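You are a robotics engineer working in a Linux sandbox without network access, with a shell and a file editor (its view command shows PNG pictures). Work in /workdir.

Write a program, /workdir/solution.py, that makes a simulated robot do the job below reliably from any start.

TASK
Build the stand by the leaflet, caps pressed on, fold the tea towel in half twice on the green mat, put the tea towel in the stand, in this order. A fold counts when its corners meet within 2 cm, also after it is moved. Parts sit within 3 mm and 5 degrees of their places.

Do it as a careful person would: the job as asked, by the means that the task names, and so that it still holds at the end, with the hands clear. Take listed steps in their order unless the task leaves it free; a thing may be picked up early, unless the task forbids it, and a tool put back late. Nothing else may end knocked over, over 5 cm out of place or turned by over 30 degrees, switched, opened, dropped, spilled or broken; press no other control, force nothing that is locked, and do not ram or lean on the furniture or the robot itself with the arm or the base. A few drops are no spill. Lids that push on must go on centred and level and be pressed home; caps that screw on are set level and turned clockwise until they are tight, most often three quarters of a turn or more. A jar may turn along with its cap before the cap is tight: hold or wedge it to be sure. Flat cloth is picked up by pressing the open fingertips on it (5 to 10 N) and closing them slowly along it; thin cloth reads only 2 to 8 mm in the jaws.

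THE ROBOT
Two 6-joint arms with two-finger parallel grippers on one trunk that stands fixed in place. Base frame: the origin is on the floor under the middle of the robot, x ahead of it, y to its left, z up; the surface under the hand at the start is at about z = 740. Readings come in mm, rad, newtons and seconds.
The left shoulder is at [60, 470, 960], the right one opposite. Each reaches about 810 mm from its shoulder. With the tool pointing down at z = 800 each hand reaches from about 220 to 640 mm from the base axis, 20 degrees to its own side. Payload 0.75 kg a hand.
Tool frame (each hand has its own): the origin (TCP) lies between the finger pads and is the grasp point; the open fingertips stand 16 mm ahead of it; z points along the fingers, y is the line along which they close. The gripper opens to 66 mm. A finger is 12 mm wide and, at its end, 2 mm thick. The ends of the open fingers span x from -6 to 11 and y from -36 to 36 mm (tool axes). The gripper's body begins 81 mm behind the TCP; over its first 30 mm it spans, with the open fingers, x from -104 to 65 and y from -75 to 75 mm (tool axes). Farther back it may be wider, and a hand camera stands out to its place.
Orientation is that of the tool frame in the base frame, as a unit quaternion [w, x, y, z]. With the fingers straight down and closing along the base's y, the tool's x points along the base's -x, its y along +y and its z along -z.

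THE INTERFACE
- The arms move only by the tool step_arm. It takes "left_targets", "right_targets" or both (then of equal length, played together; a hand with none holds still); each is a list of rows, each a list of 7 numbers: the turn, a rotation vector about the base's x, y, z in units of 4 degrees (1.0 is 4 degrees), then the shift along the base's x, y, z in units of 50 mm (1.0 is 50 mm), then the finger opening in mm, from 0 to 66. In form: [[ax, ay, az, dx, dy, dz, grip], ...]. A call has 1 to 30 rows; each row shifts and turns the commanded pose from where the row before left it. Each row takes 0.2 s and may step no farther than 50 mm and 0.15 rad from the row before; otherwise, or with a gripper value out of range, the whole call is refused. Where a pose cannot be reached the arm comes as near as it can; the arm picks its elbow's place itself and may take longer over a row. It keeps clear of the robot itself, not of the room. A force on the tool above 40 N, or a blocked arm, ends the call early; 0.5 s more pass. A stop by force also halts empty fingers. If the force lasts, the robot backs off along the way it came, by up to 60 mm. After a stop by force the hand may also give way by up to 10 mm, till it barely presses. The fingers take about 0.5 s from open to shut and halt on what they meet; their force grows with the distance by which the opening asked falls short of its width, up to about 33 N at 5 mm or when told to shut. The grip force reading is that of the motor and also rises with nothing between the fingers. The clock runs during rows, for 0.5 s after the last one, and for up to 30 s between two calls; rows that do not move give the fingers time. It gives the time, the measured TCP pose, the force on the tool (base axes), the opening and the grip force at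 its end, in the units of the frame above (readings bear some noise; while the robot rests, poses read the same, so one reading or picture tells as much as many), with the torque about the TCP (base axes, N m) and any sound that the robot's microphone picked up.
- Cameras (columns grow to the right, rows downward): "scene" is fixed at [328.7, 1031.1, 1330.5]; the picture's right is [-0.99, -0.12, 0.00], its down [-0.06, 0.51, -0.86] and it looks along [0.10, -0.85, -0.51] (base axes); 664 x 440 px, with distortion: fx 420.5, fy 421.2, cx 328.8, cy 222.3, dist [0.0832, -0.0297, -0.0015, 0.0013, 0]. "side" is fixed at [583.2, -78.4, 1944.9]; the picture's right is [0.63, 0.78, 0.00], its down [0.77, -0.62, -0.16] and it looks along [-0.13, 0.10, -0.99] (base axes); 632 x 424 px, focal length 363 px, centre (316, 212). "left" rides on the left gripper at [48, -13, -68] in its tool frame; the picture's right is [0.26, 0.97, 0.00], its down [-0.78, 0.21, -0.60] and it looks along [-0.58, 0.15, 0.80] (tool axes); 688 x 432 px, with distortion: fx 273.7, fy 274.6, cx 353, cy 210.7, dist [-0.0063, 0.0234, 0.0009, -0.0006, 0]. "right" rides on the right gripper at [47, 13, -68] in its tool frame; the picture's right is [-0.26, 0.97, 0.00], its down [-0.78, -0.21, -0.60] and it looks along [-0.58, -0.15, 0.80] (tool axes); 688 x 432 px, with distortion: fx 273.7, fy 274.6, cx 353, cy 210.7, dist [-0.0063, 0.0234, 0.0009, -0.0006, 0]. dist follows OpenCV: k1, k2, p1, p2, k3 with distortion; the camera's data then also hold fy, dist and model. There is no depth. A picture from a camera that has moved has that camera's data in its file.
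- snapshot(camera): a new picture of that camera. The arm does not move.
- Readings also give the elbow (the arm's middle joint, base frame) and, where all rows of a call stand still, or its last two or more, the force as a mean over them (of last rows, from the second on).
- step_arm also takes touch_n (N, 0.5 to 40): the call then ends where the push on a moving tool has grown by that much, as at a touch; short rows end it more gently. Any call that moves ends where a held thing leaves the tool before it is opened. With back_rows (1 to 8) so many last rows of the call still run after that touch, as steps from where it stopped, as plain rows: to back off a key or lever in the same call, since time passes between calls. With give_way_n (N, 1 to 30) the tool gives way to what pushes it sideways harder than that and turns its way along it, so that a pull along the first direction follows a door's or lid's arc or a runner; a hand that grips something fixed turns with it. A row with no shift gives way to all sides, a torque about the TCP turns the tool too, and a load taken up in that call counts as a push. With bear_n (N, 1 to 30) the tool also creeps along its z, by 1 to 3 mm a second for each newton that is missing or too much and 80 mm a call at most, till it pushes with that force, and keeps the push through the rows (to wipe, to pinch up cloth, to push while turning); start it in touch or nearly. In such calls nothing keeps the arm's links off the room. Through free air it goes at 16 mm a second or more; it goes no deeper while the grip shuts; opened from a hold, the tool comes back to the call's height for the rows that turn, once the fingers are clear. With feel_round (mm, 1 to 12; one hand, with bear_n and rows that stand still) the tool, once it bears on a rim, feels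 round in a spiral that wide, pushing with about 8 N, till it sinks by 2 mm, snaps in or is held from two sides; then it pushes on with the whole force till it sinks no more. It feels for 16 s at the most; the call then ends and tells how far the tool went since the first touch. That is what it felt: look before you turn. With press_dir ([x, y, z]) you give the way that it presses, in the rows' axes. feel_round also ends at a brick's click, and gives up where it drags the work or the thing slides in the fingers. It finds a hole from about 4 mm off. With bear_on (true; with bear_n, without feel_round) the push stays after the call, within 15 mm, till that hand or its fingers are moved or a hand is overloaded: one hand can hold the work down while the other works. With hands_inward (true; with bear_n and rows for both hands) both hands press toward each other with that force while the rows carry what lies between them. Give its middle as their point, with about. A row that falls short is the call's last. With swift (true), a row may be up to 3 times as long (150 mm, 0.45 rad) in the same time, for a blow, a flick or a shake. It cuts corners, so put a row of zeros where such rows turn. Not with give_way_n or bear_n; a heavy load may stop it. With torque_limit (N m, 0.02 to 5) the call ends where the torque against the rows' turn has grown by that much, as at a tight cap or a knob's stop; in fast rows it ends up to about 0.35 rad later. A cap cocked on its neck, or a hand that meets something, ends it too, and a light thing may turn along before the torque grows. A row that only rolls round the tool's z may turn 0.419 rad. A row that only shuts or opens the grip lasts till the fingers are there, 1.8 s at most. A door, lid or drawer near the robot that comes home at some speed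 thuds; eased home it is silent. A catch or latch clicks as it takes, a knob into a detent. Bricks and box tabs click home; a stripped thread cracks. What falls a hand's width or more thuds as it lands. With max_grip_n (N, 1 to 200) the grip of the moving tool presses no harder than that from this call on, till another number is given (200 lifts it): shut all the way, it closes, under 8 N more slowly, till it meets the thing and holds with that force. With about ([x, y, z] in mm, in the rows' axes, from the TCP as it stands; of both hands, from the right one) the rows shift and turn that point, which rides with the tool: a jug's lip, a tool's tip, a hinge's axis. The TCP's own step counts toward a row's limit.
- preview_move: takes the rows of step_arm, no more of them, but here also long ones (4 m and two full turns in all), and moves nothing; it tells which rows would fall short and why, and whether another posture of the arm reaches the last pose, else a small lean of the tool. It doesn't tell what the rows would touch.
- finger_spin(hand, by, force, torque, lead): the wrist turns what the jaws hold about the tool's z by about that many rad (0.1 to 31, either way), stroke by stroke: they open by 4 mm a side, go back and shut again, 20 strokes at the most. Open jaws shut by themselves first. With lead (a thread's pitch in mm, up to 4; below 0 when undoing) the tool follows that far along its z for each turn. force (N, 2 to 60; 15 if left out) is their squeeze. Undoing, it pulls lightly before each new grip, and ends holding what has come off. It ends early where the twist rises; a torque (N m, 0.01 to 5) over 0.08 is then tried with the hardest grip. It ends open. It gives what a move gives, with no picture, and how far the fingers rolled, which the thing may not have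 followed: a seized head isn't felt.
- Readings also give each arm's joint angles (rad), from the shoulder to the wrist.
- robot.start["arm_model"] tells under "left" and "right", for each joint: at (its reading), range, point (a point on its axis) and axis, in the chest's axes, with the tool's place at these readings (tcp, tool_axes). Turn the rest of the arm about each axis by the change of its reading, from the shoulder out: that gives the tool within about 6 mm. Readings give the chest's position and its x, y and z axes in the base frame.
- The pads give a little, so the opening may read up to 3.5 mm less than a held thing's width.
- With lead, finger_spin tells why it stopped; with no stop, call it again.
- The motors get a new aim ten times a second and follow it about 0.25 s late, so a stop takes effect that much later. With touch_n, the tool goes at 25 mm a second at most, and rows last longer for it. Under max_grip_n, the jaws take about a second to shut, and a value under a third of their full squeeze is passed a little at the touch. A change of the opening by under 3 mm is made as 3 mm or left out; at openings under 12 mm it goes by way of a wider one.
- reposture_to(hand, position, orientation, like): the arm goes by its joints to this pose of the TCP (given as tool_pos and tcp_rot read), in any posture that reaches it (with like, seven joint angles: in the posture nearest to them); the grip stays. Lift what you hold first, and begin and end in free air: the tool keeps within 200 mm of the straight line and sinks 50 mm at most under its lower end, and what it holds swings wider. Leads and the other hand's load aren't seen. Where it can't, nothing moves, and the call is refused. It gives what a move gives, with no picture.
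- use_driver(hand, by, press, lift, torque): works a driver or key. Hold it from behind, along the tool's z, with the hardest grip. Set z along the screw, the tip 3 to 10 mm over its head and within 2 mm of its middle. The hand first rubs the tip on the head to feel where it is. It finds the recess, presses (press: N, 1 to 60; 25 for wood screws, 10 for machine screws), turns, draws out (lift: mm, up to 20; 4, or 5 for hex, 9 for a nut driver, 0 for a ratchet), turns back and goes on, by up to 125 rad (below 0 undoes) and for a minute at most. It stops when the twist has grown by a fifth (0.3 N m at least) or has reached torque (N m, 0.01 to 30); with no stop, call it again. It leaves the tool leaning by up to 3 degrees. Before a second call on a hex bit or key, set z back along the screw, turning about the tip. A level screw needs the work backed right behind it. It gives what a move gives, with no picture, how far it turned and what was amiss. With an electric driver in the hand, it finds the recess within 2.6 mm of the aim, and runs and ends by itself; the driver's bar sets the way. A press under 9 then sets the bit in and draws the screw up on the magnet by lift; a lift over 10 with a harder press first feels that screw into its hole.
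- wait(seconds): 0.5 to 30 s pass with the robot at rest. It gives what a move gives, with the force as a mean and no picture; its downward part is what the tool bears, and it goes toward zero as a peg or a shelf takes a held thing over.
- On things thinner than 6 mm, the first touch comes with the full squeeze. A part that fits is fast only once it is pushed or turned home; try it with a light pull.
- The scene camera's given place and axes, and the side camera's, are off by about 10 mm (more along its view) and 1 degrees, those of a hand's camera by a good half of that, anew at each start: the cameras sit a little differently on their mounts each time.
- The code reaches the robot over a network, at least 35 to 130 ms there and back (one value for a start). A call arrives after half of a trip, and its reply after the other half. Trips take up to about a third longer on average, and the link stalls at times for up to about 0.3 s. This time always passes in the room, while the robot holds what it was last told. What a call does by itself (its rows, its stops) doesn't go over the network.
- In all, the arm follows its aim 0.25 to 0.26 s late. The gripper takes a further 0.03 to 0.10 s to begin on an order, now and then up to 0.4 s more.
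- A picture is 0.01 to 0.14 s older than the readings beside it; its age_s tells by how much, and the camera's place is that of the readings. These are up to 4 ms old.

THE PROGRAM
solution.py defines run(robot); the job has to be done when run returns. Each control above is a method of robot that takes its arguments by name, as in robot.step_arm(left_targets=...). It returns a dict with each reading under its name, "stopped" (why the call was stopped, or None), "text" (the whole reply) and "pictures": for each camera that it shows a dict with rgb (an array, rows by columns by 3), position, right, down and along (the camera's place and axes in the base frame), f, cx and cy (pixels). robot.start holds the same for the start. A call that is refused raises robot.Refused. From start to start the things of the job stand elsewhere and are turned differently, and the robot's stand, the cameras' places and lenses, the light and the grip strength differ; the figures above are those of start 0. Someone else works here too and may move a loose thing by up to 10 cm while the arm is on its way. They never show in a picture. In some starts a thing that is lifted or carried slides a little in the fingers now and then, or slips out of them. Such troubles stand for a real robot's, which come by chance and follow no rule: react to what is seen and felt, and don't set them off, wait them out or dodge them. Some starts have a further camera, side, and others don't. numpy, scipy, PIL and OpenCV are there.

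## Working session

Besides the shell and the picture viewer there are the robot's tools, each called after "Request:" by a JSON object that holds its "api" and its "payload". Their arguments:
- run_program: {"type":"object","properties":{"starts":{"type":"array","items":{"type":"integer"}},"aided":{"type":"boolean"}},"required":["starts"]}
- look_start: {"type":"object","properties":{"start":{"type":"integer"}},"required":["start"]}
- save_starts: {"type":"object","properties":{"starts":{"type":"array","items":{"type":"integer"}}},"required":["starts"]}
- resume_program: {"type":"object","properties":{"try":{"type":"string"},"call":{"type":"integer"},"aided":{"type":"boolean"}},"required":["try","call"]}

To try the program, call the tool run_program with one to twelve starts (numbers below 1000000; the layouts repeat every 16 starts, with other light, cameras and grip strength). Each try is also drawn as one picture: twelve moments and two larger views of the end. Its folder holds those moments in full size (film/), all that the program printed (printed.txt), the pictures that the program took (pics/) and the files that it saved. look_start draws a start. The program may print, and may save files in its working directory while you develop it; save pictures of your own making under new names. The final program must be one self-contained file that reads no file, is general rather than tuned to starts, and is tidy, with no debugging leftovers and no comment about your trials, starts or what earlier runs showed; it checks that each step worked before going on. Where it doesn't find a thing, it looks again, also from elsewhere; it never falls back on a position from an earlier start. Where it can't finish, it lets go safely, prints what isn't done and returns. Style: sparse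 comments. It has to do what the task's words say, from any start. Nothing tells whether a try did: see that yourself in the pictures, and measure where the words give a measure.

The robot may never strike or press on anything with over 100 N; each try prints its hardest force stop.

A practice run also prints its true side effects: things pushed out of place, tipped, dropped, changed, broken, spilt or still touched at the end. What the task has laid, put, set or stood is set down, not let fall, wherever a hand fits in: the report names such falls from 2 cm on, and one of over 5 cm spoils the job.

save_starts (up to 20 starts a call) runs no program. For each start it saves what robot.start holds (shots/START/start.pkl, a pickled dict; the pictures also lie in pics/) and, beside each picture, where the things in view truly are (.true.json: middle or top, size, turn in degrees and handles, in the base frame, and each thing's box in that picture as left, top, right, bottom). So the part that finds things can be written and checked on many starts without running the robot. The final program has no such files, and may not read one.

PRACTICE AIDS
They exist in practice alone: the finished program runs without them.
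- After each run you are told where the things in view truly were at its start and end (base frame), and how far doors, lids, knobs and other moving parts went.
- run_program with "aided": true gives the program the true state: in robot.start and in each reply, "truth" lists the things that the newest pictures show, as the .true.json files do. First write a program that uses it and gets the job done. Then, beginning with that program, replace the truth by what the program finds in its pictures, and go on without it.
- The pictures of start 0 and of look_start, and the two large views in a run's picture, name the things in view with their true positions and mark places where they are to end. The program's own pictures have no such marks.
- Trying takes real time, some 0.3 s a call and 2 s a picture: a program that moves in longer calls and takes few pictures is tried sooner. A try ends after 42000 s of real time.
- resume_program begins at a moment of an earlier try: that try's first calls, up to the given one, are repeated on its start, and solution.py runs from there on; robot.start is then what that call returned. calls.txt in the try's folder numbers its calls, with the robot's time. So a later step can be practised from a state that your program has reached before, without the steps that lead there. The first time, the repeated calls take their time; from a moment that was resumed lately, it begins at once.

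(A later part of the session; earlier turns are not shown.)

```bash
cd /workdir/runs && for f in 14[2-8]*/log.txt; do grep -a -E "^DRAG" $f | sed "s|^|${f%%/*} |" | cut -c1-140; done; grep -a -E "TROUBLE|^BAR|^SLATS" 148_start289/log.txt | tail -12 | cut -c1-220
```

```text
142_start234 DRAG [728.69 477.53 737.2 ] [-49.18  -9.    -0.  ] [-0.25 -0.4   4.83] [-3.7  1.8  8.5]
142_start237 DRAG [747.84 442.03 740.24] [-65.05  25.86  -0.  ] [ 1.07 -1.24  4.89] [-3.6 -1.3  8.3]
142_start242 DRAG [721.71 308.34 739.49] [-34.99  -0.79  -0.  ] [1.46 2.01 4.23] [-3.6 -1.1  8.6]
143_start247 DRAG [741.36 323.62 738.38] [-74.62   7.58  -0.  ] [ 0.81 -1.49  5.5 ] [-2.6  1.4  8.4]
143_start248 DRAG [745.11 373.71 741.53] [-37.6   24.72  -0.  ] [ 1.2  -0.1   4.15] [-1.8 -1.5  7.4]
143_start249 DRAG [751.14 356.92 740.68] [-53.64 -12.16  -0.  ] [0.63 0.7  5.18] [-3.9  1.1  7.5]
143_start249 DRAG [700.15 345.07 740.78] [-18.84  -6.71  -0.  ] [ 0.75 -0.5   1.45] [-1.8  1.2  8.6]
143_start250 DRAG [729.07 477.96 737.39] [-49.19  -8.96  -0.  ] [-1.6   0.53  3.24] [-4.7  1.4  9.4]
143_start253 DRAG [748.02 442.84 739.93] [-65.09  25.76  -0.  ] [ 0.8  -0.64  4.07] [-3.5 -1.1  8. ]
143_start257 DRAG [747.7  314.86 737.12] [-82.74  19.47  -0.  ] [ 0.84 -2.45  5.79] [-3.6  0.2  8.6]
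144_start258 DRAG [721.21 307.17 739.43] [-39.98  -1.13  -0.  ] [1.26 1.57 4.72] [-3.5  1.4  8.5]
144_start262 DRAG [706.03 449.69 738.17] [-24.64   4.24  -0.  ] [0.08 2.12 1.67] [-0.2 -0.7  5.5]
144_start263 DRAG [741.66 323.21 738.21] [-74.62   7.53  -0.  ] [1.2  0.72 5.52] [-4.   0.   9.4]
144_start264 DRAG [745.43 373.85 741.09] [-37.58  24.75  -0.  ] [-4.32  0.85 -3.77] [-16.5   1.8  12.5]
144_start264 DRAG [745.52 307.63 740.66] [-41.66  27.65  -0.  ] [0.69 2.44 4.1 ] [-4.2 -0.3  9. ]
144_start264 DRAG [706.16 334.09 740.78] [-15.72  12.36  -0.  ] [-0.26 -0.19  2.41] [-4.1 -0.1  7.9]
144_start265 DRAG [752.16 356.63 741.32] [-53.6  -12.35  -0.  ] [1.71 0.83 5.32] [-3.   2.3  8.2]
144_start266 DRAG [729.63 478.47 738.34] [-49.19  -8.98  -0.  ] [-0.59 -0.53  3.38] [-5.5  1.4  8.5]
144_start269 DRAG [747.46 442.7  739.69] [-65.11  25.71  -0.  ] [ 0.29 -0.69  4.68] [-3.8 -0.7  9.4]
147_start273 DRAG [747.18 315.57 736.82] [-82.77  19.36  -0.  ] [-0.3  -1.79  5.08] [-3.2  0.3  7.9]
147_start274 DRAG [721.79 306.84 739.75] [-39.99  -1.06  -0.  ] [0.97 2.07 4.29] [-2.6  0.9  8.1]
147_start279 DRAG [740.82 323.45 737.63] [-74.62   7.54  -0.  ] [0.97 0.56 5.51] [-3.5  1.8  9.4]
147_start280 DRAG [745.03 375.16 741.17] [-41.84  27.37  -0.  ] [-2.3   0.9  -1.58] [-3.5 -0.1  7.8]
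147_start280 DRAG [754.93 464.76 741.29] [-60.61  52.21  -0.  ] [ 0.04 -2.14  3.61] [-3.2 -0.8  7.1]
147_start281 DRAG [751.86 356.37 741.95] [-53.59 -12.37  -0.  ] [0.89 1.54 4.07] [-4.5  1.8  9.4]
148_start282 DRAG [728.85 477.34 737.79] [-49.17  -9.09  -0.  ] [-3.28 -1.97 -1.72] [-3.8  0.4  5.9]
148_start285 DRAG [748.12 442.4  740.21] [-65.05  25.87  -0.  ] [-2.9  -2.52 -1.66] [-9.9  0.5  9.9]
148_start290 DRAG [721.94 306.48 738.52] [-39.99  -1.03  -0.  ] [-1.9   1.26 -0.9 ] [-4.6  0.6  6.9]
SLATS s(744,315,737)0.90 l(597,-147,755)0.42 [ 465.8   202.78  757.    592.62  236.85  757.    878.1  -206.95  757.  ]
BAR short slat [746.25 315.33 735.31] 76.95 0.92 1
TROUBLE 720 the left arm cannot reach [769. 310. 761.] | add fetch_and_mount pass_slat bring_near move_together follow
SLATS s(744,315,738)0.87 l(342,-663,744)0.38 [ 593.39  236.28  757.    466.28  202.65  757.    877.83 -207.93  757.  ]
BAR short slat [745.66 315.4  735.09] 77.02 0.92 1
TROUBLE 767 the left arm cannot reach [768. 310. 755.] | add fetch_and_mount pass_slat bring_near move_together follow
SLATS s(745,315,737)0.91 l(597,-178,755)0.43 [ 593.01  236.21  757.    465.76  202.82  757.    878.75 -207.63  757.  ]
BAR short slat [745.85 315.26 735.17] 76.96 0.92 1
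TROUBLE 814 the left arm cannot reach [769. 310. 761.] | add fetch_and_mount pass_slat bring_near move_together follow
SLATS s(744,315,737)0.89 [ 593.06  237.02  757.    465.87  202.36  757.    877.07 -206.87  757.  ]
BAR short slat [745.68 315.38 734.9 ] 77.01 0.93 1
TROUBLE 860 the left arm cannot reach [768. 310. 761.] | add fetch_and_mount pass_slat bring_near move_together follow
```

```bash
cd /workdir && cat dev/lib.py | head -60; ls shots | head -30; ls shots/1
```

```text
import sys,glob,types,pickle,numpy as np,cv2
sol=types.ModuleType('sol'); sys.modules['sol']=sol
exec(compile(''.join(open(f).read() for f in sorted(glob.glob('/workdir/src/*.py'))),'/workdir/dev/_all.py','exec'),sol.__dict__)
open('/workdir/dev/_all.py','w').write(''.join(open(f).read() for f in sorted(glob.glob('/workdir/src/*.py'))))
from sol import *
np.set_printoptions(precision=2,suppress=True,linewidth=200)
def start(s): return pickle.load(open(f'/workdir/shots/{s%16}/start.pkl','rb'))
def rundir(r): return glob.glob(f'/workdir/runs/{r}')[0] if '/' not in r else r
def records(r,kind=None):
    out=[]
    with open(rundir(r)+'/log.pkl','rb') as f:
        while True:
            try: e=pickle.load(f)
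            except Exception: break
            if kind is None or e[0]==kind:
                un=lambda x: x if x.ndim==3 else cv2.imdecode(x,1)[...,::-1].copy()
                if e[0]=='shot': e[4]['rgb']=un(e[4]['rgb'])
                if e[0]=='peek': e=e[:3]+(un(e[3]),)
                out.append(e)
    return out
_S0=None
_T={}
def tints(r):
    if r not in _T:
        S=shots(r,'cal',False); _T[r]={}
        for h in ('left','right'):
            Q=[s for s in S if s.arm.name==h]
            if Q:
                for s in Q: s.arm=Q[0].arm
                balance(Q[0].arm,Q,np.array([430,0,741.])); _T[r][h]=Q[0].arm.tint
    return _T[r]
PAL=np.array([[0,0,0],[70,70,70],[255,0,0],[0,200,220],[0,130,0],[220,160,60],[255,255,255]],np.uint8)
def shots(r,tag=None,tint=True):
    global _S0
    _S0=_S0 or start(0); out=[]
    E=records(r,'shot'); last={e[3]:e[5] for e in E}
    for _,n,t,h,pic,err,mount,op,truth in E:
        if not err.any(): err=last[h]
        if tag is not None and not t.startswith(tag): continue
        a=Arm(h,_S0); a.errors=err; a.mount=mount; a.opening=op
        a.tint=[e for e in E if e[3]==h][-1][4]['tint'] if 'tint' in pic else tints(r).get(h,a.tint) if tint else a.tint
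        s=Shot(pic,a); s.tag=t; s.n=n; s.truth=truth; out.append(s)
    return out
def grid(ims,fn='/workdir/view/a.png',cols=2,scale=1,labels=None):
    ims=[np.ascontiguousarray(i if i.ndim==3 else np.dstack([i]*3)) for i in ims]
    if scale!=1: ims=[cv2.resize(i,None,fx=scale,fy=scale,interpolation=cv2.INTER_AREA if scale<1 else cv2.INTER_CUBIC) for i in ims]
    H=max(i.shape[0] for i in ims);W=max(i.shape[1] for i in ims)
    out=np.zeros((H*((len(ims)+cols-1)//cols),W*min(cols,len(ims)),3),np.uint8)
    for k,i in enumerate(ims):
        y,x=k//cols*H,k%cols*W; out[y:y+i.shape[0],x:x+i.shape[1]]=i
        if labels: cv2.putText(out,str(labels[k]),(x+3,y+14),0,0.5,(255,255,0),1)
    cv2.imwrite(fn,out[:,:,::-1])
def dots(im,uv,c=(0,255,0),r=1):
    for u in np.reshape(uv,(-1,2)):
        if np.abs(u).max()<3000: cv2.circle(im,(int(round(u[0]*16)),int(round(u[1]*16))),int(r*16),c,-1,cv2.LINE_AA,4)
def truth_things(s):
    import json
    seen={}
    for f in glob.glob(f'/workdir/shots/{s%16}/pics/*.true.json'):
        for t in json.load(open(f))['things']: seen[(t['name'],tuple(t.get('centre',t.get('top'))))]=t
0
1
10
11
12
13
14
15
2
3
4
5
6
7
8
9
pics
start.pkl
```

```bash
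cd /workdir/dev && cat > t135.py <<'E'
from lib import *
arm=Arm('left',start(1))
for c,by in [([745.7,315.4,735],[-82,19]),([747.2,315.6,736.8],[-82,19]),([751.9,356.4,741.9],[-53.6,-12.4]),([741,323,738],[-74.6,7.5]),([745,375,741],[-41,27]),([754.9,464.8,741.3],[-60,52]),([748,442,740],[-65,26]),([722,307,739],[-40,-1]),([729,477,737],[-49,-9])]:
    c=np.array(c,float); ahead=-unit(np.r_[by,0]); h=arm.natural_heading(c)
    print(c,[ (o,round(float(arm.margin(tip_pose(p,h,least_pitch(arm,p,h,0.08,45)))),3)) for o in (16,20,23,26,29) for p in [c+o*ahead+3*UP]])
E
python3 t135.py
```

```text
[745.7 315.4 735. ] [(16, -0.002), (20, -0.023), (23, -0.039), (26, -0.057), (29, -0.076)]
[747.2 315.6 736.8] [(16, -0.005), (20, -0.026), (23, -0.044), (26, -0.062), (29, -0.082)]
[751.9 356.4 741.9] [(16, 0.028), (20, 0.01), (23, -0.005), (26, -0.02), (29, -0.036)]
[741. 323. 738.] [(16, 0.035), (20, 0.016), (23, 0.002), (26, -0.014), (29, -0.03)]
[745. 375. 741.] [(16, 0.07), (20, 0.055), (23, 0.042), (26, 0.03), (29, 0.017)]
[754.9 464.8 741.3] [(16, 0.066), (20, 0.053), (23, 0.042), (26, 0.032), (29, 0.02)]
[748. 442. 740.] [(16, 0.078), (20, 0.062), (23, 0.05), (26, 0.037), (29, 0.024)]
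[722. 307. 739.] [(16, 0.087), (20, 0.086), (23, 0.074), (26, 0.062), (29, 0.05)]
[729. 477. 737.] [(16, 0.097), (20, 0.08), (23, 0.088), (26, 0.093), (29, 0.081)]
```

```bash
cd /workdir && python3 - <<'E'
exec(open('dev/ed.py').read())
sub('src/g_build.py',
("""        points = np.linspace(centre + 29 * ahead, centre + 18 * ahead + by, 4) + 3 * UP
        hook = [tip_pose(point, heading, least_pitch(arm, point, heading, 0.08, 45)) for point in points]
""","""        behind = next((gap for gap in range(29, 16, -1) if arm.margin(rake_pose(arm, centre + gap * ahead, heading)) > -0.035), 16)
        hook = [rake_pose(arm, point, heading) for point in np.linspace(centre + behind * ahead, centre + 18 * ahead + by, 4)]
"""),
("""def holds_on_edge(arm):""","""def rake_pose(arm, point, heading):
    return tip_pose(point + 3 * UP, heading, least_pitch(arm, point + 3 * UP, heading, 0.08, 45))


def holds_on_edge(arm):"""))
E
sed -n 300,575p src/g_build.py
```

```text
        arm = self.right
        pose = self.measure(arm, bar, guess)
        if pose[:3, 0] @ guess[:3, 0] < 0:
            pose = pose @ HALF_TURN
        held = self.take(arm, bar, pose)
        if bar is not BOARD and holds_on_edge(arm):
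            return self.take_to_mount(bar, self.lay_on_swap(arm, held))
        shot = self.shoot(arm, 'ref')
        pose, support = fit(bar.shape, shot.tool @ held, [shot], np.array([0.01, 1, 0.1, 0.1, 0.1, 0.5]))
        held = inverse(shot.tool) @ pose
        say('HELD', held[:3, 3], float(deg(wrap(bearing(held[:, 0]), np.pi))), deg(held[2, :2]), support)  #dev
        if support < 0.3 and bar is not BOARD:
            raise Trouble(f'a {bar.name} does not lie in the hand as it should')
        return held, shot

    def wiggle(self, arm, held, depth, bias):
        """Sinks by depth while the ends of the held bar wander, so that each hole passes over its dowel."""
        start, rows = arm.goal, []
        for k in range(1, 41):
            wrist = frame(-HAND * UP, spin(held[:3, 1] * rad(0.65) * np.sin(np.pi * k / 10))) @ frame(HAND * UP)
            swing = held @ frame(axes=rz(rad(1.3) * np.sin(np.pi * k / 4))) @ inverse(held)
            rows.append(arm.reading_for(raised(start, -depth * k / 40) @ wrist @ swing) + bias)
        arm.goal = raised(start, -depth)
        return self.send({arm: rows})

    def mount(self, bar, spot, held, before):
        """Threads the held bar on its dowels, the taller one first, and lowers it; False if it is still in the hand."""
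        arm, ends = self.right, bar.holes * [1, 1, 0]
        tool = self.stand @ spot @ inverse(held)
        if bar is not BOARD and tool[:3, 0] @ toward(handy(arm, tool[:3, 3], heading_of(tool))) > 0:
            spot = spot @ HALF_TURN
        tops = np.where(apply(spot, ends)[:, 0] > 0, WOOD_TOP, RED_TOP)

        def pivot(tag):
            rough, fine = pivot_in_hand(before, self.shoot(arm, tag), bar, held)
            return rough - error if np.isnan(fine) else fine

        def heights(angle):
            return apply(inverse(self.stand) @ arm.pose @ pivoted(held, angle), ends)[:, 2]

        self.check_stand(bar, held)
        place = self.stand @ shifted(spot, PECKS[self.misses % len(PECKS)])
        aim = raised(place, tops.max() - spot[2, 3]) @ inverse(held)
        self.travel(arm, raised(aim, 20), height=aim[2, 3] + 20)
        bias = self.home_in(arm, raised(aim, 6), within=0.55)
        rough, fine = pivot_in_hand(before, self.shoot(arm, 'hover'), bar, held)
        seat = raised(arm.goal, (place @ inverse(held) - arm.goal)[2, 3])
        at = (apply(inverse(self.stand) @ arm.pose @ held, ends) - apply(spot, ends))[:, :2].ravel()  #dev
        if abs(rough) > rad(1.8) if np.isnan(fine) else not -1.1 < deg(fine) < 0.6:
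            say('SLID')  #dev
            self.move(arm, raised(aim, 30))
            return False
        error = np.nan_to_num(rough - fine)
        angle = rough - error
        for top in np.unique(tops)[::-1]:
            stopped = self.wiggle(arm, held, heights(angle)[tops == top].max() - top + 6, bias)
            if not stopped and heights(angle).min() > top - 4.5 and bar is not LONG:
                self.press(arm, [6, 10], aim[2, 3] - 4)
            angle = pivot('engaged')
            say('PECK', bar.name, self.misses, heights(angle) - tops, float(deg(angle)), at, (apply(inverse(self.stand) @ arm.pose @ held, ends) - apply(spot, ends))[:, :2].ravel(), arm.force)  #dev
            if stopped or heights(angle)[tops == top].max() > top - 2:
                break
        else:
            self.sink(arm, [raised(seat, -2)], bias, 3.0)
            if heights(angle).mean() > spot[2, 3] + 2:
                self.press(arm, [6, 10], seat[2, 3] + 1)
            say('SEAT', heights(0) - spot[2, 3], arm.force, (inverse(self.stand @ spot) @ arm.pose @ held)[:3, 3])  #dev
            if heights(0).mean() < spot[2, 3] + 5.5:
                self.let_go(arm)
                return True
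            angle = pivot('stuck')
        self.misses += 1
        level = raised(place, min(heights(angle).max(), tops.max()) - spot[2, 3]) @ inverse(pivoted(held, angle))
        level = level if abs(angle) > rad(4) else arm.goal
        self.move(arm, level, raised(level, aim[2, 3] + 35 - level[2, 3]), speed=60)
        if arm.force[2] > -5.5 or abs(pivot('lifted') - angle) < rad(6):
            return False
        self.move(arm, level, speed=60)
        self.let_go(arm)
        raise Trouble(f'a {bar.name} sticks on its dowels')

    def fetch_and_mount(self, bar, spot):
        self.misses = 0
        if bar is BOARD and self.troubled:
            self.stand_board_up()
        guess = self.board if bar is BOARD else self.pass_slat(bar)
        for _ in range(10):
            held, before = self.take_to_mount(bar, guess)
            if self.mount(bar, spot, held, before):
                return
            if bar is BOARD:
                self.put(self.right, held, self.right.taken @ held, CARRY['right'])
            else:
                guess = self.lay_on_swap(self.right, held)
            self.measure_stand()
        raise Trouble(f'a {bar.name} does not go on its dowels')

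    def sits(self, bar, spot, felt):
        """Whether the pictures show the bar at its spot; they have to show it more clearly if it was not felt to seat."""
        shots = self.measure_stand()
        share = share_of(bar.colour, spine(bar, self.stand @ spot), shots)
        _, support = fit(bar.shape, self.stand @ spot, shots, np.array([1, 1, 1, 0.1, 0.1, 0.3]))
        say('BUILT', len(self.built), float(share), float(support), 'call', self.calls, felt)  #dev
        return support + 0.3 * share > (0.5 if bar is BOARD else 0.58 if felt else 0.89) and (felt or share > 0.5)

    def add(self, count):
        """Puts on the part that the leaflet has after so many others."""
        bar, spot = LEAFLET[count]
        if len(self.built) == count:
            if not (self.troubled and self.sits(bar, spot, felt=False)):
                self.fetch_and_mount(bar, spot)
            self.built.append((bar, spot))
        if not self.sits(bar, spot, felt=True):
            self.built.pop()
            raise Trouble(f'a {bar.name} is not in its place')

    def measure_cap(self, arm, spot, least=0.8):
        """The pose of the cap near spot, and how well it fits."""
        for _ in range(3):
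            heading = arm.natural_heading(spot)
            shots = [self.look(arm, spot, heading, 160, 14, 12, 'cap')]
            found = find_caps(shots, spot[:2] - 130, spot[:2] + 130, spot[2])
            if not found:
                break
            aimed, spot = spot, min(found, key=lambda cap: norm(cap - spot))
            if norm(aimed - spot) < 25:
                shots.append(self.look(arm, spot, heading - arm.side * 0.5, 190, 14, 38, 'cap'))
                pose, overlap = cap_pose(shots, spot)
                say('CAP', pose[:3, 3], pose[:3, 2], overlap)  #dev
                if overlap > least:
                    return pose, overlap
        raise Trouble('a cap is not where it was')

    def take_cap(self, arm, pose, grip):
        width = self.grasp(arm, grip, 38)
        say('TAKE cap', width, (inverse(arm.pose) @ pose)[:3, 3], deg(np.arcsin(grip[2, :2])))  #dev
        if not 19 < width < 25:
            self.let_go(arm)
            raise Trouble(f'the {arm.name} hand missed a cap')
        held = inverse(arm.pose) @ pose
        held[1, 3] = 0
        return held

    def take_upright_cap(self, arm, pose):
        tips = pose[:3, 3] - 2 * UP
        grip = leaned(arm, tool_pose(tips + TIP * UP, arm.natural_heading(tips)), pose[:3, 3] + 3 * UP, margin=0.01)
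        return self.take_cap(arm, frame(pose[:3, 3], rz(heading_of(grip))), grip)

    def put_cap(self, arm, held, tool):
        """Sets the held cap down at the place of tool, with the hand turned that way; it rights itself from a small tilt."""
        axes, heading = (tool @ held)[:3, :3], arm.natural_heading(arm.goal[:3, 3])
        place = frame(tool[:3, 3] - (np.concatenate(CAP) @ axes[2]).min() * UP, axes)
        nearer = arm.shoulder + min(norm((arm.goal[:3, 3] - arm.shoulder)[:2]), 500) * toward(heading)
        self.put(arm, held, place, CARRY[arm.name] + 5, tool_pose(at_height(nearer, CARRY[arm.name] + 20), heading), wider=24)
        return place[:3, 3]

    def turn_cap(self, arm, pose):
        """Takes a cap that is not upright with the hand leaning one way and sets it down leaning the other."""
        centre, head = pose[:3, 3], pose[:3, 2]
        heading = bearing(head) if head[2] > -0.9 else arm.natural_heading(centre)
        way = np.sign(toward(heading) @ toward(handy(arm, centre, heading)))
        roomy = centre[0] + 140 * np.cos(heading) > 240
        grip = tool_pose(centre, handy(arm, centre, heading), -way * rad(33) * roomy)
        held = self.take_cap(arm, pose, leaned(arm, shifted(grip, -9 * grip[:3, 2]), centre, margin=0.03))
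        return self.put_cap(arm, held, tool_pose(self.swap + [0, arm.side * 100 * (way < 0), 0], -arm.side * np.pi / 2, way * rad(35)))

    def upright_cap(self, arm, spot):
        for _ in range(7):
            pose, _ = self.measure_cap(arm, spot)
            if pose[2, 2] > 0.9:
                return pose
            spot = self.turn_cap(arm, pose)
        raise Trouble('a cap does not stand upright')

    def pass_cap(self):
        """Stands a cap where the right hand takes it."""
        if not self.caps:
            self.survey_parts()
        if not self.caps:
            raise Trouble('no cap was found')
        self.caps.sort(key=lambda spot: norm(spot - self.swap))
        spot = self.caps.pop(0)
        arm = self.nearer_arm(spot)
        pose = self.upright_cap(arm, spot)
        spot = pose[:3, 3]
        if norm((spot - self.swap)[:2]) > 35:
            held = self.take_upright_cap(arm, pose)
            spot = self.put_cap(arm, held, tool_pose(self.swap, arm.natural_heading(self.swap), min(np.arccos(-held[2, 2]), rad(22))))
        self.rest(arm)
        return spot

    def over_dowel(self, seat, held):
        """The tool's pose in which the held cap stands on top of that seat's dowel."""
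        arm = self.right
        for again in (False, True):
            if again:
                self.measure_stand()
            top = apply(self.stand, at_height(seat, RED_TOP))
            heading = arm.natural_heading(top)
            shot = self.look(arm, top, heading, 125, 14, 10, 'stub')
            stub, overlap = match(STUB, frame(top), [shot], [red_near(shot, top - 5 * UP, 12)], [2, 2, 0, 0])
            if overlap > 0.7:
                break
        cap = shot.tool @ held
        seen, covers = match(CAP, cap, [shot], [red_near(shot, cap[:3, 3], 15)], [1, 1, 0, 0])
        say('STUB', stub[:3, 3] - top, overlap, 'in hand', (inverse(cap) @ seen)[:3, 3], covers)  #dev
        if overlap < 0.7 or covers < 0.75 or norm((seen - cap)[:3, 3]) > 4:
            raise Trouble('a cap or its dowel is not where it was')
        return frame(stub[:3, 3] + CAP_HEIGHT / 2 * UP, rz(heading - arm.side * CAMERA_TURN)) @ inverse(seen) @ shot.tool

    def set_cap(self, seat):
        """Fetches a cap and feels it onto its dowel. It is only let go once it has sunk."""
        arm = self.right
        held = self.take_upright_cap(arm, self.upright_cap(arm, self.pass_cap()))
        for _ in range(3):
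            aim = self.over_dowel(seat, held)
            self.move(arm, raised(aim, 22))
            bias = self.home_in(arm, raised(aim, 5), within=0.5)
            self.sink(arm, [raised(arm.goal, -4)], bias, 1.0)
            say('   touch', (arm.pose - aim)[:3, 3], arm.force); t = self.clock  #dev
            felt = self.send({arm: [arm.aim] * 3}, bear_n=8, feel_round=4, press_dir=[0, 0, -1])
            say('CAPSUNK', self.clock - t, (arm.pose - aim)[:3, 3], arm.opening, felt)  #dev
            went = (arm.pose - aim)[:3, 3]
            if went[2] < -5 and norm(went[:2]) < 7 or self.snaps > len(self.capped):
                self.let_go(arm, 24)
                self.measure_stand()
                return
            self.move(arm, raised(arm.goal, 40), speed=60)
            self.resync(arm, arm.goal)
        raise Trouble('a cap does not go on its dowel')

    def cap_sits(self, seat):
        """Whether there is a cap on that seat's dowel. A cocked one is squeezed upright, across the way that it was held."""
        arm, place = self.right, apply(self.stand, seat)
        try:
            pose, overlap = self.measure_cap(arm, place, 0.6)
        except Trouble:
            return False
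        say('CAPPED', pose[:3, 3] - place, overlap)  #dev
        if norm(pose[:3, 3] - place) > 18:
            return False
        if overlap < 0.86 and self.snaps == len(self.capped):
            self.grasp(arm, tool_pose(place + TIP * UP, arm.natural_heading(place) + np.pi / 2), 50)
            self.let_go(arm)
        return True

    def press_cap(self, seat):
        arm, head = self.right, apply(self.stand, seat + CAP_HEIGHT / 2 * UP)
        above = tool_pose(head + (TIP + 3) * UP, arm.natural_heading(head))
        self.travel(arm, raised(above, 40), raised(above, 14), opening=0)
        self.settle(arm, within=1.5, tries=3)
        self.follow({arm: [above]}, speed=30)
        self.press(arm, [5, 8, 12, 16, 20, 25, 30] if self.snaps == len(self.capped) else [], 0)
        say('PROUD', apply(inverse(self.stand) @ arm.pose, TIP * UP)[2] - SLATS_TOP - CAP_HEIGHT)  #dev
        self.move(arm, raised(arm.pose, 40), speed=60)
        self.jaws(arm, OPEN)

    def add_cap(self, count):
        """Puts on the cap that comes after so many others. Each snaps once as it goes home."""
        seat = CAP_SEATS[count]
        if len(self.capped) == count:
            if not (self.troubled and self.cap_sits(seat)):
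                self.set_cap(seat)
                if not self.cap_sits(seat):
                    raise Trouble('a cap did not stay on its dowel')
            if self.snaps == count:
                self.press_cap(seat)
            if self.snaps == count:
                raise Trouble('a cap is not home')
            self.capped.append(seat)
        self.measure_stand()
```

```bash
cd /workdir && sed -n 1,260p src/h_towel.py
```

```text
# ---------------------------------------------------------------- the towel

PINCH, PINCH_AHEAD, PINCH_ASIDE = 48.0, 18.0, 12.0
SCOOP, SCOOPED_HEM, JOG_INSET, LAYER = 64.0, 58.0, 22.0, 0.9
# Stops of the held far edge: x from where it is to end, height, pitch and roll.
LAY_OUT = (120, 238, 35, 0), (65, 208, 30, 0), (0, 183, 22, 0), (-75, 158, 12, 0), (-141, 140, 5, 0)
# Stops of the held closed corner: its place in the stand's frame and the share of its turn.
STOW = (-10, 110, 82, 0), (-17, 25, 80, 0.2), (-6, -52, 72, 0.55), (30, -76, 58, 0.85), (62, -76, 44, 1), (82, -70, 34, 1)
STAND_BOX = [list(itertools.product(np.linspace(-146, 146, 9), (-116, 116), (-12, 0)))]
BUILT_BOX = [list(itertools.product(np.linspace(-146, 146, 9), (-116, 116), (-12, WOOD_TOP)))]
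HALF_WIDTH = 68.0


def over(arm, point, heading, pitch=0.0, roll=0.0):
    """The fingertips at point, the hand leaning as far as its reach asks for."""
    point = np.asarray(point, float)
    pose = frame(point, spin(toward(heading) * roll)) @ tip_pose(np.zeros(3), heading, pitch)
    return leaned(arm, pose, point, 0.12)


def best_pitched(arm, path):
    """path(pitch) at the least pitch that leaves the joints room."""
    options = map(path, sorted(rad(np.arange(-20, 41, 2.5)), key=abs))
    return max(options, key=lambda poses: min(0.1, *map(arm.margin, poses)))


def tips(arm):
    return apply(arm.pose, TIP * UP)


class Folder(Builder):
    """Folds the towel and lays it in the stand."""

    def cloth(self, shots):
        box = BUILT_BOX if self.built else STAND_BOX
        return ClothView([shot.without(box, self.stand) for shot in shots], self.mat)

    def look_over_mat(self):
        shots = []
        for arm in self.arms:
            spots = [np.array([x, self.mat[1, 3] + arm.side * 160, CLOTH]) for x in (310, 460, 600)]
            shots += [self.look(arm, spot, 0, 340, 12, 8, 'towel') for spot in spots]
            self.rest(arm)
        return self.cloth(shots)

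    def lane(self):
        """The y at which the open towel lies on the mat, clear of the stand."""
        clear = max(apply(self.stand, STAND_BOX[0])[:, 1].max() + 222, apply(self.stand, [-DOWEL_X, DOWEL_Y, 0])[1] + 262)
        return np.clip(clear, self.mat[1, 3] + np.clip(-self.mat[1, 3], -15, 15), self.mat[1, 3] + 30)

    def square_towel(self, ahead):
        """Slides the open towel until it lies square, so far ahead of the mat's middle; returns its pose."""
        for attempt in range(3):
            towel, share = self.look_over_mat().whole(TOWEL)
            home = frame([self.mat[0, 3] + ahead, self.lane(), CLOTH])
            say('TOWEL', towel[:3, 3], float(deg(bearing(towel[:, 0]))), float(share), 'home', home[:3, 3]); peek(self, 'towel')  #dev
            if share < 0.4:
                raise Trouble('the towel does not lie open')
            spots = {arm: np.array([np.clip((home - towel)[0, 3], -60, 45), arm.side * 145, 0]) for arm in self.arms}
            if attempt == 2 or max(norm(apply(home, spot) - apply(towel, spot)) for spot in spots.values()) < 16:
                return towel
            self.slide([towel, shifted(towel, max(22 - self.gap_to_base(towel), 0) * self.stand[:3, 1]), home], spots)

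    def gap_to_base(self, towel):
        return apply(inverse(self.stand) @ towel, [[x, -TOWEL[1], 0] for x in (-TOWEL[0], TOWEL[0])])[:, 1].min() - 113

    def hold_down(self, arm, pose):
        self.travel(arm, raised(pose, 70), raised(pose, 21), height=CLOTH + 80, opening=8)
        self.move(arm, pose, speed=30)
        self.move_together({arm: [pose] * 3}, speed=0, push={arm: -8 * UP})

    def clear_base(self):
        """Parks the price board. A towel that reaches onto the base may cling to it, and is held down meanwhile."""
        self.survey_stand()
        clings = (np.abs(apply(inverse(self.free_towel()) @ self.stand, [0, 113, 0])[:2]) < TOWEL + 3).all()
        if clings:
            spot = at_height(apply(self.stand, [0, 225, 0]), CLOTH)
            heading = self.left.natural_heading(spot)
            spot -= max(norm((spot - self.left.shoulder)[:2]) - 680, 0) * toward(heading)
            self.hold_down(self.left, over(self.left, spot, heading, rad(10)))
        self.park_board(24 if clings else 2)
        peek(self, 'parked')  #dev
        self.move(self.left, raised(self.left.pose, 15), speed=60)
        self.free_hands()

    def free_towel(self):
        """Frees the far corners; returns the towel's pose."""
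        for _ in range(3):
            view = self.look_over_mat()
            towel, _ = view.whole(TOWEL)
            peek(self, 'towel')  #dev
            if not any(self.free_corner(arm, view, towel) for arm in self.arms):
                return towel
        raise Trouble('a corner of the towel is caught')

    def free_corner(self, arm, view, towel):
        """Pulls the far corner on the arm's side out from under the leaflet or the tray; returns whether it had to."""
        corner = towel @ frame([TOWEL[0], arm.side * TOWEL[1], 0])
        beyond, beside = view.covered(corner, arm.side)
        say('   covered', arm.side, beyond, beside)  #dev
        if beside < 22:
            return False
        if beyond > beside:
            self.pry(arm, corner @ frame([-30, -arm.side * 20, 0]))
        x, way = (-60, [-40, 0, 0]) if beyond > beside else (70, [0, -arm.side * 75, 0])
        self.slide([towel, towel, towel @ frame(way)], {hand: np.array([x, hand.side * 160, 0]) for hand in self.arms}, 6)
        return True

    def pry(self, arm, spot):
        """Spreads the fingers: one draws the cloth at spot back along its x, the other keeps what is beyond from following."""
        point, out, widths = spot[:3, 3], spot[:3, 0], np.linspace(12, OPEN, 15)
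        upright = tip_pose(np.zeros(3), handy(arm, point, bearing(spot[:, 1])))
        pose = leaned(arm, frame(point, spin(-rad(12) * spot[:3, 1])) @ upright, point, 0.2)
        apart, push = pose[:3, 1] * np.sign(pose[:3, 1] @ out), {arm: -6 * UP}
        poses = [shifted(pose, width / 2 * apart - max(width - 34, 0) * out) for width in widths]
        self.travel(arm, shifted(poses[0], -100 * pose[:3, 2]), raised(poses[0], 14), opening=widths[0])
        self.settle(arm, within=2)
        self.move(arm, poses[0], speed=30)
        self.move_together({arm: poses[:1] * 2}, speed=0, push=push)
        say('PRY', tips(arm) - apply(arm.goal, TIP * UP), float(deg(np.arccos(-pose[2, 2])))); self.shoot(arm, 'pry')  #dev
        self.move_together({arm: poses[1:]}, speed=0, grips={arm: OPEN}, push=push)
        say('PRY', tips(arm) - apply(arm.goal, TIP * UP)); self.shoot(arm, 'pry')  #dev
        self.move(arm, shifted(arm.pose, -20 * pose[:3, 2]), shifted(poses[-1], -100 * pose[:3, 2]), speed=80)
        self.rest(arm)

    def pinch_corner(self, arm, towel):
        """Pinches up the far corner on the arm's side; returns the hand's pitch and how far the corner is ahead of it."""
        guess = towel @ frame([TOWEL[0], arm.side * TOWEL[1], 0])
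        for distance, reach in ((210, 40), (280, 70)):
            shot = self.look(arm, apply(guess, [-25, -arm.side * 25, 0]), 0, distance, 13, 12, 'corner')
            corner, share = self.cloth([shot]).corner(guess, arm.side, (50, 50), reach)
            say('CORNER', arm.name, corner[:3, 3], float(deg(bearing(corner[:, 0]))), float(share))  #dev
            if share > 0.6:
                break
        if share < 0.4:
            raise Trouble('a corner of the towel is not where it was')
        heading, inward = bearing(corner[:, 0]), -arm.side * corner[:3, 1]
        end = apply(corner, [-PINCH_AHEAD, 0, 0]) + (PINCH_ASIDE + PINCH) * inward
        pitch = least_pitch(arm, end - 8 * corner[:3, 0], heading)
        end -= 10 * pitch * corner[:3, 0]
        start = end - (PINCH / 2 - 1) * inward
        self.travel(arm, tip_pose(start + 70 * UP, heading, pitch), tip_pose(start + 9 * UP, heading, pitch), opening=PINCH)
        self.settle(arm, within=2)
        self.move(arm, tip_pose(start - 6 * UP, heading, pitch), speed=30)
        self.move_together({arm: [tip_pose(end - 6 * UP, heading, pitch)]}, speed=12, pressing=True, grips={arm: 0})
        self.jaws(arm, 0, 2)
        say('PINCH', arm.name, float(deg(pitch)), arm.opening, arm.force, (arm.pose - arm.goal)[:3, 3])  #dev
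        self.move(arm, tip_pose(end + 14 * UP, heading, pitch), speed=60)
        if arm.opening < 1:
            raise Trouble(f'the {arm.name} hand missed the towel')
        return pitch, (corner[:3, 3] - end) @ towel[:3, 0] - 2 * pitch

    def fold_lengthwise(self):
        """Lifts the towel by its far corners, lays half of it toward the robot and the other half back over it."""
        towel = self.square_towel(-42)
        holds = {arm: self.pinch_corner(arm, towel) for arm in self.arms}
        span, length = norm((self.left.goal - self.right.goal)[:2, 3]), 2 * TOWEL[0] - PINCH_AHEAD
        edge = frame([np.clip(460, *self.mat[0, 3] + [-5, 25]), self.lane() - 10, CLOTH])

        def both(*stops):
            return {arm: [over(arm, apply(edge, [x - ahead, arm.side * span / 2, height]), bearing(edge[:, 0]),
                               min(pitch + rad(lean), rad(38)), arm.side * rad(roll)) for x, height, lean, roll in stops]
                    for arm, (pitch, ahead) in holds.items()}

        lift = both((135, length, 35, 0))
        self.move_together({arm: [shifted(arm.goal, [-40, 0, 120])] + lift[arm] for arm in self.arms}, speed=120)
        for _ in range(8):
            span += 8
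            self.move_together(both((135, length, 35, 0)))
            reached = (tips(self.left) - tips(self.right))[1]
            if span - reached > 4:
                break
        span = reached
        say('span', span, self.left.opening, self.right.opening); peek(self, 'hang')  #dev
        self.move_together(both(*LAY_OUT), speed=80)
        edge = shifted(edge, [-8, 10, 0])
        stops = (-125, 105, 10, 0), (-90, 75, 25, 0), (-40, 44, 35, 0)
        corners, seen = apply(edge, [[-26, TOWEL[1], 0], [-26, -TOWEL[1], 0]]), [False, False]
        for look in range(4):
            self.move_together(both(*stops), speed=80)
            for k, arm in enumerate(self.arms):
                corner, share = self.cloth([self.shoot(arm, 'edge')]).corner(frame(corners[k], edge[:3, :3]), arm.side, (16, 30), 14 if seen[k] else 45, 6)
                seen[k] |= share > 0.45
                corners[k] = corner[:3, 3] if share > 0.45 else corners[k] + (0 if seen[k] else 4 * look) * edge[:3, 0]
            c = peek(self, 'edge'); say('FAR edge', corners[:, :2].ravel(), seen, *([] if c is None else ['lower', (corners - c[[0, 1]])[:, :2].ravel()]))  #dev
            edge = frame(corners.mean(0), rz(bearing(corners[0] - corners[1]) - np.pi / 2))
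            if look and all(seen):
                break
            stops = (-10, 28, 28, 0),
        self.strip = edge @ frame([-HALF_WIDTH, 0, 0])
        edge = edge @ frame([2, 1, 0])
        self.move_together(both((0, 24, 5, 15), (1, 8, 0, 7.5)), speed=60)
        self.move_together(both((1, -2, 0, 0)), speed=30)
        span += 64
        self.move_together(both((1, -2, 0, 0)), speed=20, pressing=True, grips=dict.fromkeys(self.arms, PINCH))
        say('released', edge[:2, 3], float(deg(bearing(edge[:, 0]))), *[(arm.pose - arm.goal)[:3, 3] for arm in self.arms])  #dev
        self.move_together({arm: [raised(arm.pose, 15), leaned(arm, raised(arm.goal, 130))] for arm in self.arms}, speed=80)
        peek(self, 'laid1')  #dev
        self.free_hands()

    def slide(self, stops, spots, force=4.0):
        """Presses the fingertips on spots of the towel, {arm: spot}, and takes it, taut, through three level poses."""
        start, between, end = stops

        def poses(height, stretch, *places):
            return {arm: [over(arm, apply(place, spot + [0, arm.side * stretch, height]), 0) for place in places]
                    for arm, spot in spots.items()}

        for arm in spots:
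            self.travel(arm, *poses(45, 0, start)[arm], *poses(14, 0, start)[arm], opening=0)
        self.move_together(poses(2, 0, start), speed=30)
        self.move_together(poses(2, 7, start, *[blend(between, end, share) for share in np.linspace(0, 1, 5)]),
                           speed=50, push=dict.fromkeys(spots, -force * UP))
        say('   slide', *[tips(arm) - apply(end, spot) for arm, spot in spots.items()], float(norm(tips(self.left) - tips(self.right))))  #dev
        for arm in spots:
            arm.goal = arm.pose
        self.move_together({arm: [raised(arm.pose, 15), leaned(arm, raised(arm.pose, 70))] for arm in spots}, speed=80)
        for arm in spots:
            arm.grip = OPEN
            self.rest(arm)

    def measure_end(self, arm, guess, half=HALF_WIDTH):
        """The end of the folded towel near guess, with x pointing out of it, and half its width."""
        for _ in range(2):
            spot = apply(guess, [-15, 0, 0])
            view = self.cloth([self.look(arm, spot, arm.natural_heading(spot), 280, 14, 12, 'end')])
            found = [view.corner(guess @ frame([0, side * half, 0]), side, (45, 45), 45, 18) for side in (1, -1)]
            (first, second), share = (corner[:3, 3] for corner, _ in found), min(share for _, share in found)
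            say('END', arm.name, first, second, float(norm(first - second)), float(deg(bearing(first - second))) - 90, float(share)); peek(self, 'end')  #dev
            if share > 0.5 and abs(norm(first - second) / 2 - half) < 12:
                return frame((first + second) / 2, rz(bearing(first - second) - np.pi / 2)), norm(first - second) / 2
            guess = frame((first + second) / 2, guess[:3, :3])
        raise Trouble('an end of the towel is not where it was')

    def scoop(self, arm, edge):
        """Gathers both layers at an edge, whose x points into the cloth; returns whether the jaws hold them.

        One finger pins them while the other pushes them up into a ridge; the jaws shut on that just off the mat.
        """
        inward, pin, widths = edge[:3, 0], apply(edge, [SCOOP - 6, 0, 0]), np.linspace(SCOOP, 28, 14)
        heading = handy(arm, pin, bearing(edge[:, 1]))
        pitch, push = max(least_pitch(arm, spot, heading) for spot in (pin, edge[:3, 3])), {arm: -10 * UP}
        poses = [frame(pin, spin(np.cross(inward, UP) * rad(3.2 - 2.4 * width / SCOOP))) @ tip_pose(-width / 2 * inward, heading, pitch)
                 for width in widths]
        self.travel(arm, raised(poses[0], 50), raised(poses[0], 14), opening=SCOOP)
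        self.settle(arm, within=2)
        self.move(arm, poses[0], speed=30)
        self.move_together({arm: poses[:1] * 3}, speed=0, push=push)
        say('PRESSED', tips(arm) - apply(arm.goal, TIP * UP), 'tilt', float(deg(arm.pose[2, 1]) * np.sign(arm.pose[:3, 1] @ inward)))  #dev
        self.move_together({arm: poses[1:]}, speed=0, grips={arm: widths[-1]}, push=push)
        for height in (6, 9, 11):
            # The ridge's top can wedge at the upper end of the pads.
            self.move_together({arm: [tip_pose(pin - 9 * inward + height * UP, heading, pitch)] * 4}, speed=0, grips={arm: 18})
            self.move_together({arm: [shifted(arm.goal, step * inward) for step in np.linspace(1.5, 9, 6)]}, speed=0, grips={arm: 0})
            width = self.jaws(arm, 0, 2)
            say('SCOOP', float(height), np.r_[arm.opening, arm.force, tips(arm) - apply(arm.goal, TIP * UP)]); peek(self, 'scooped')  #dev
            if width < 6:
                break
```

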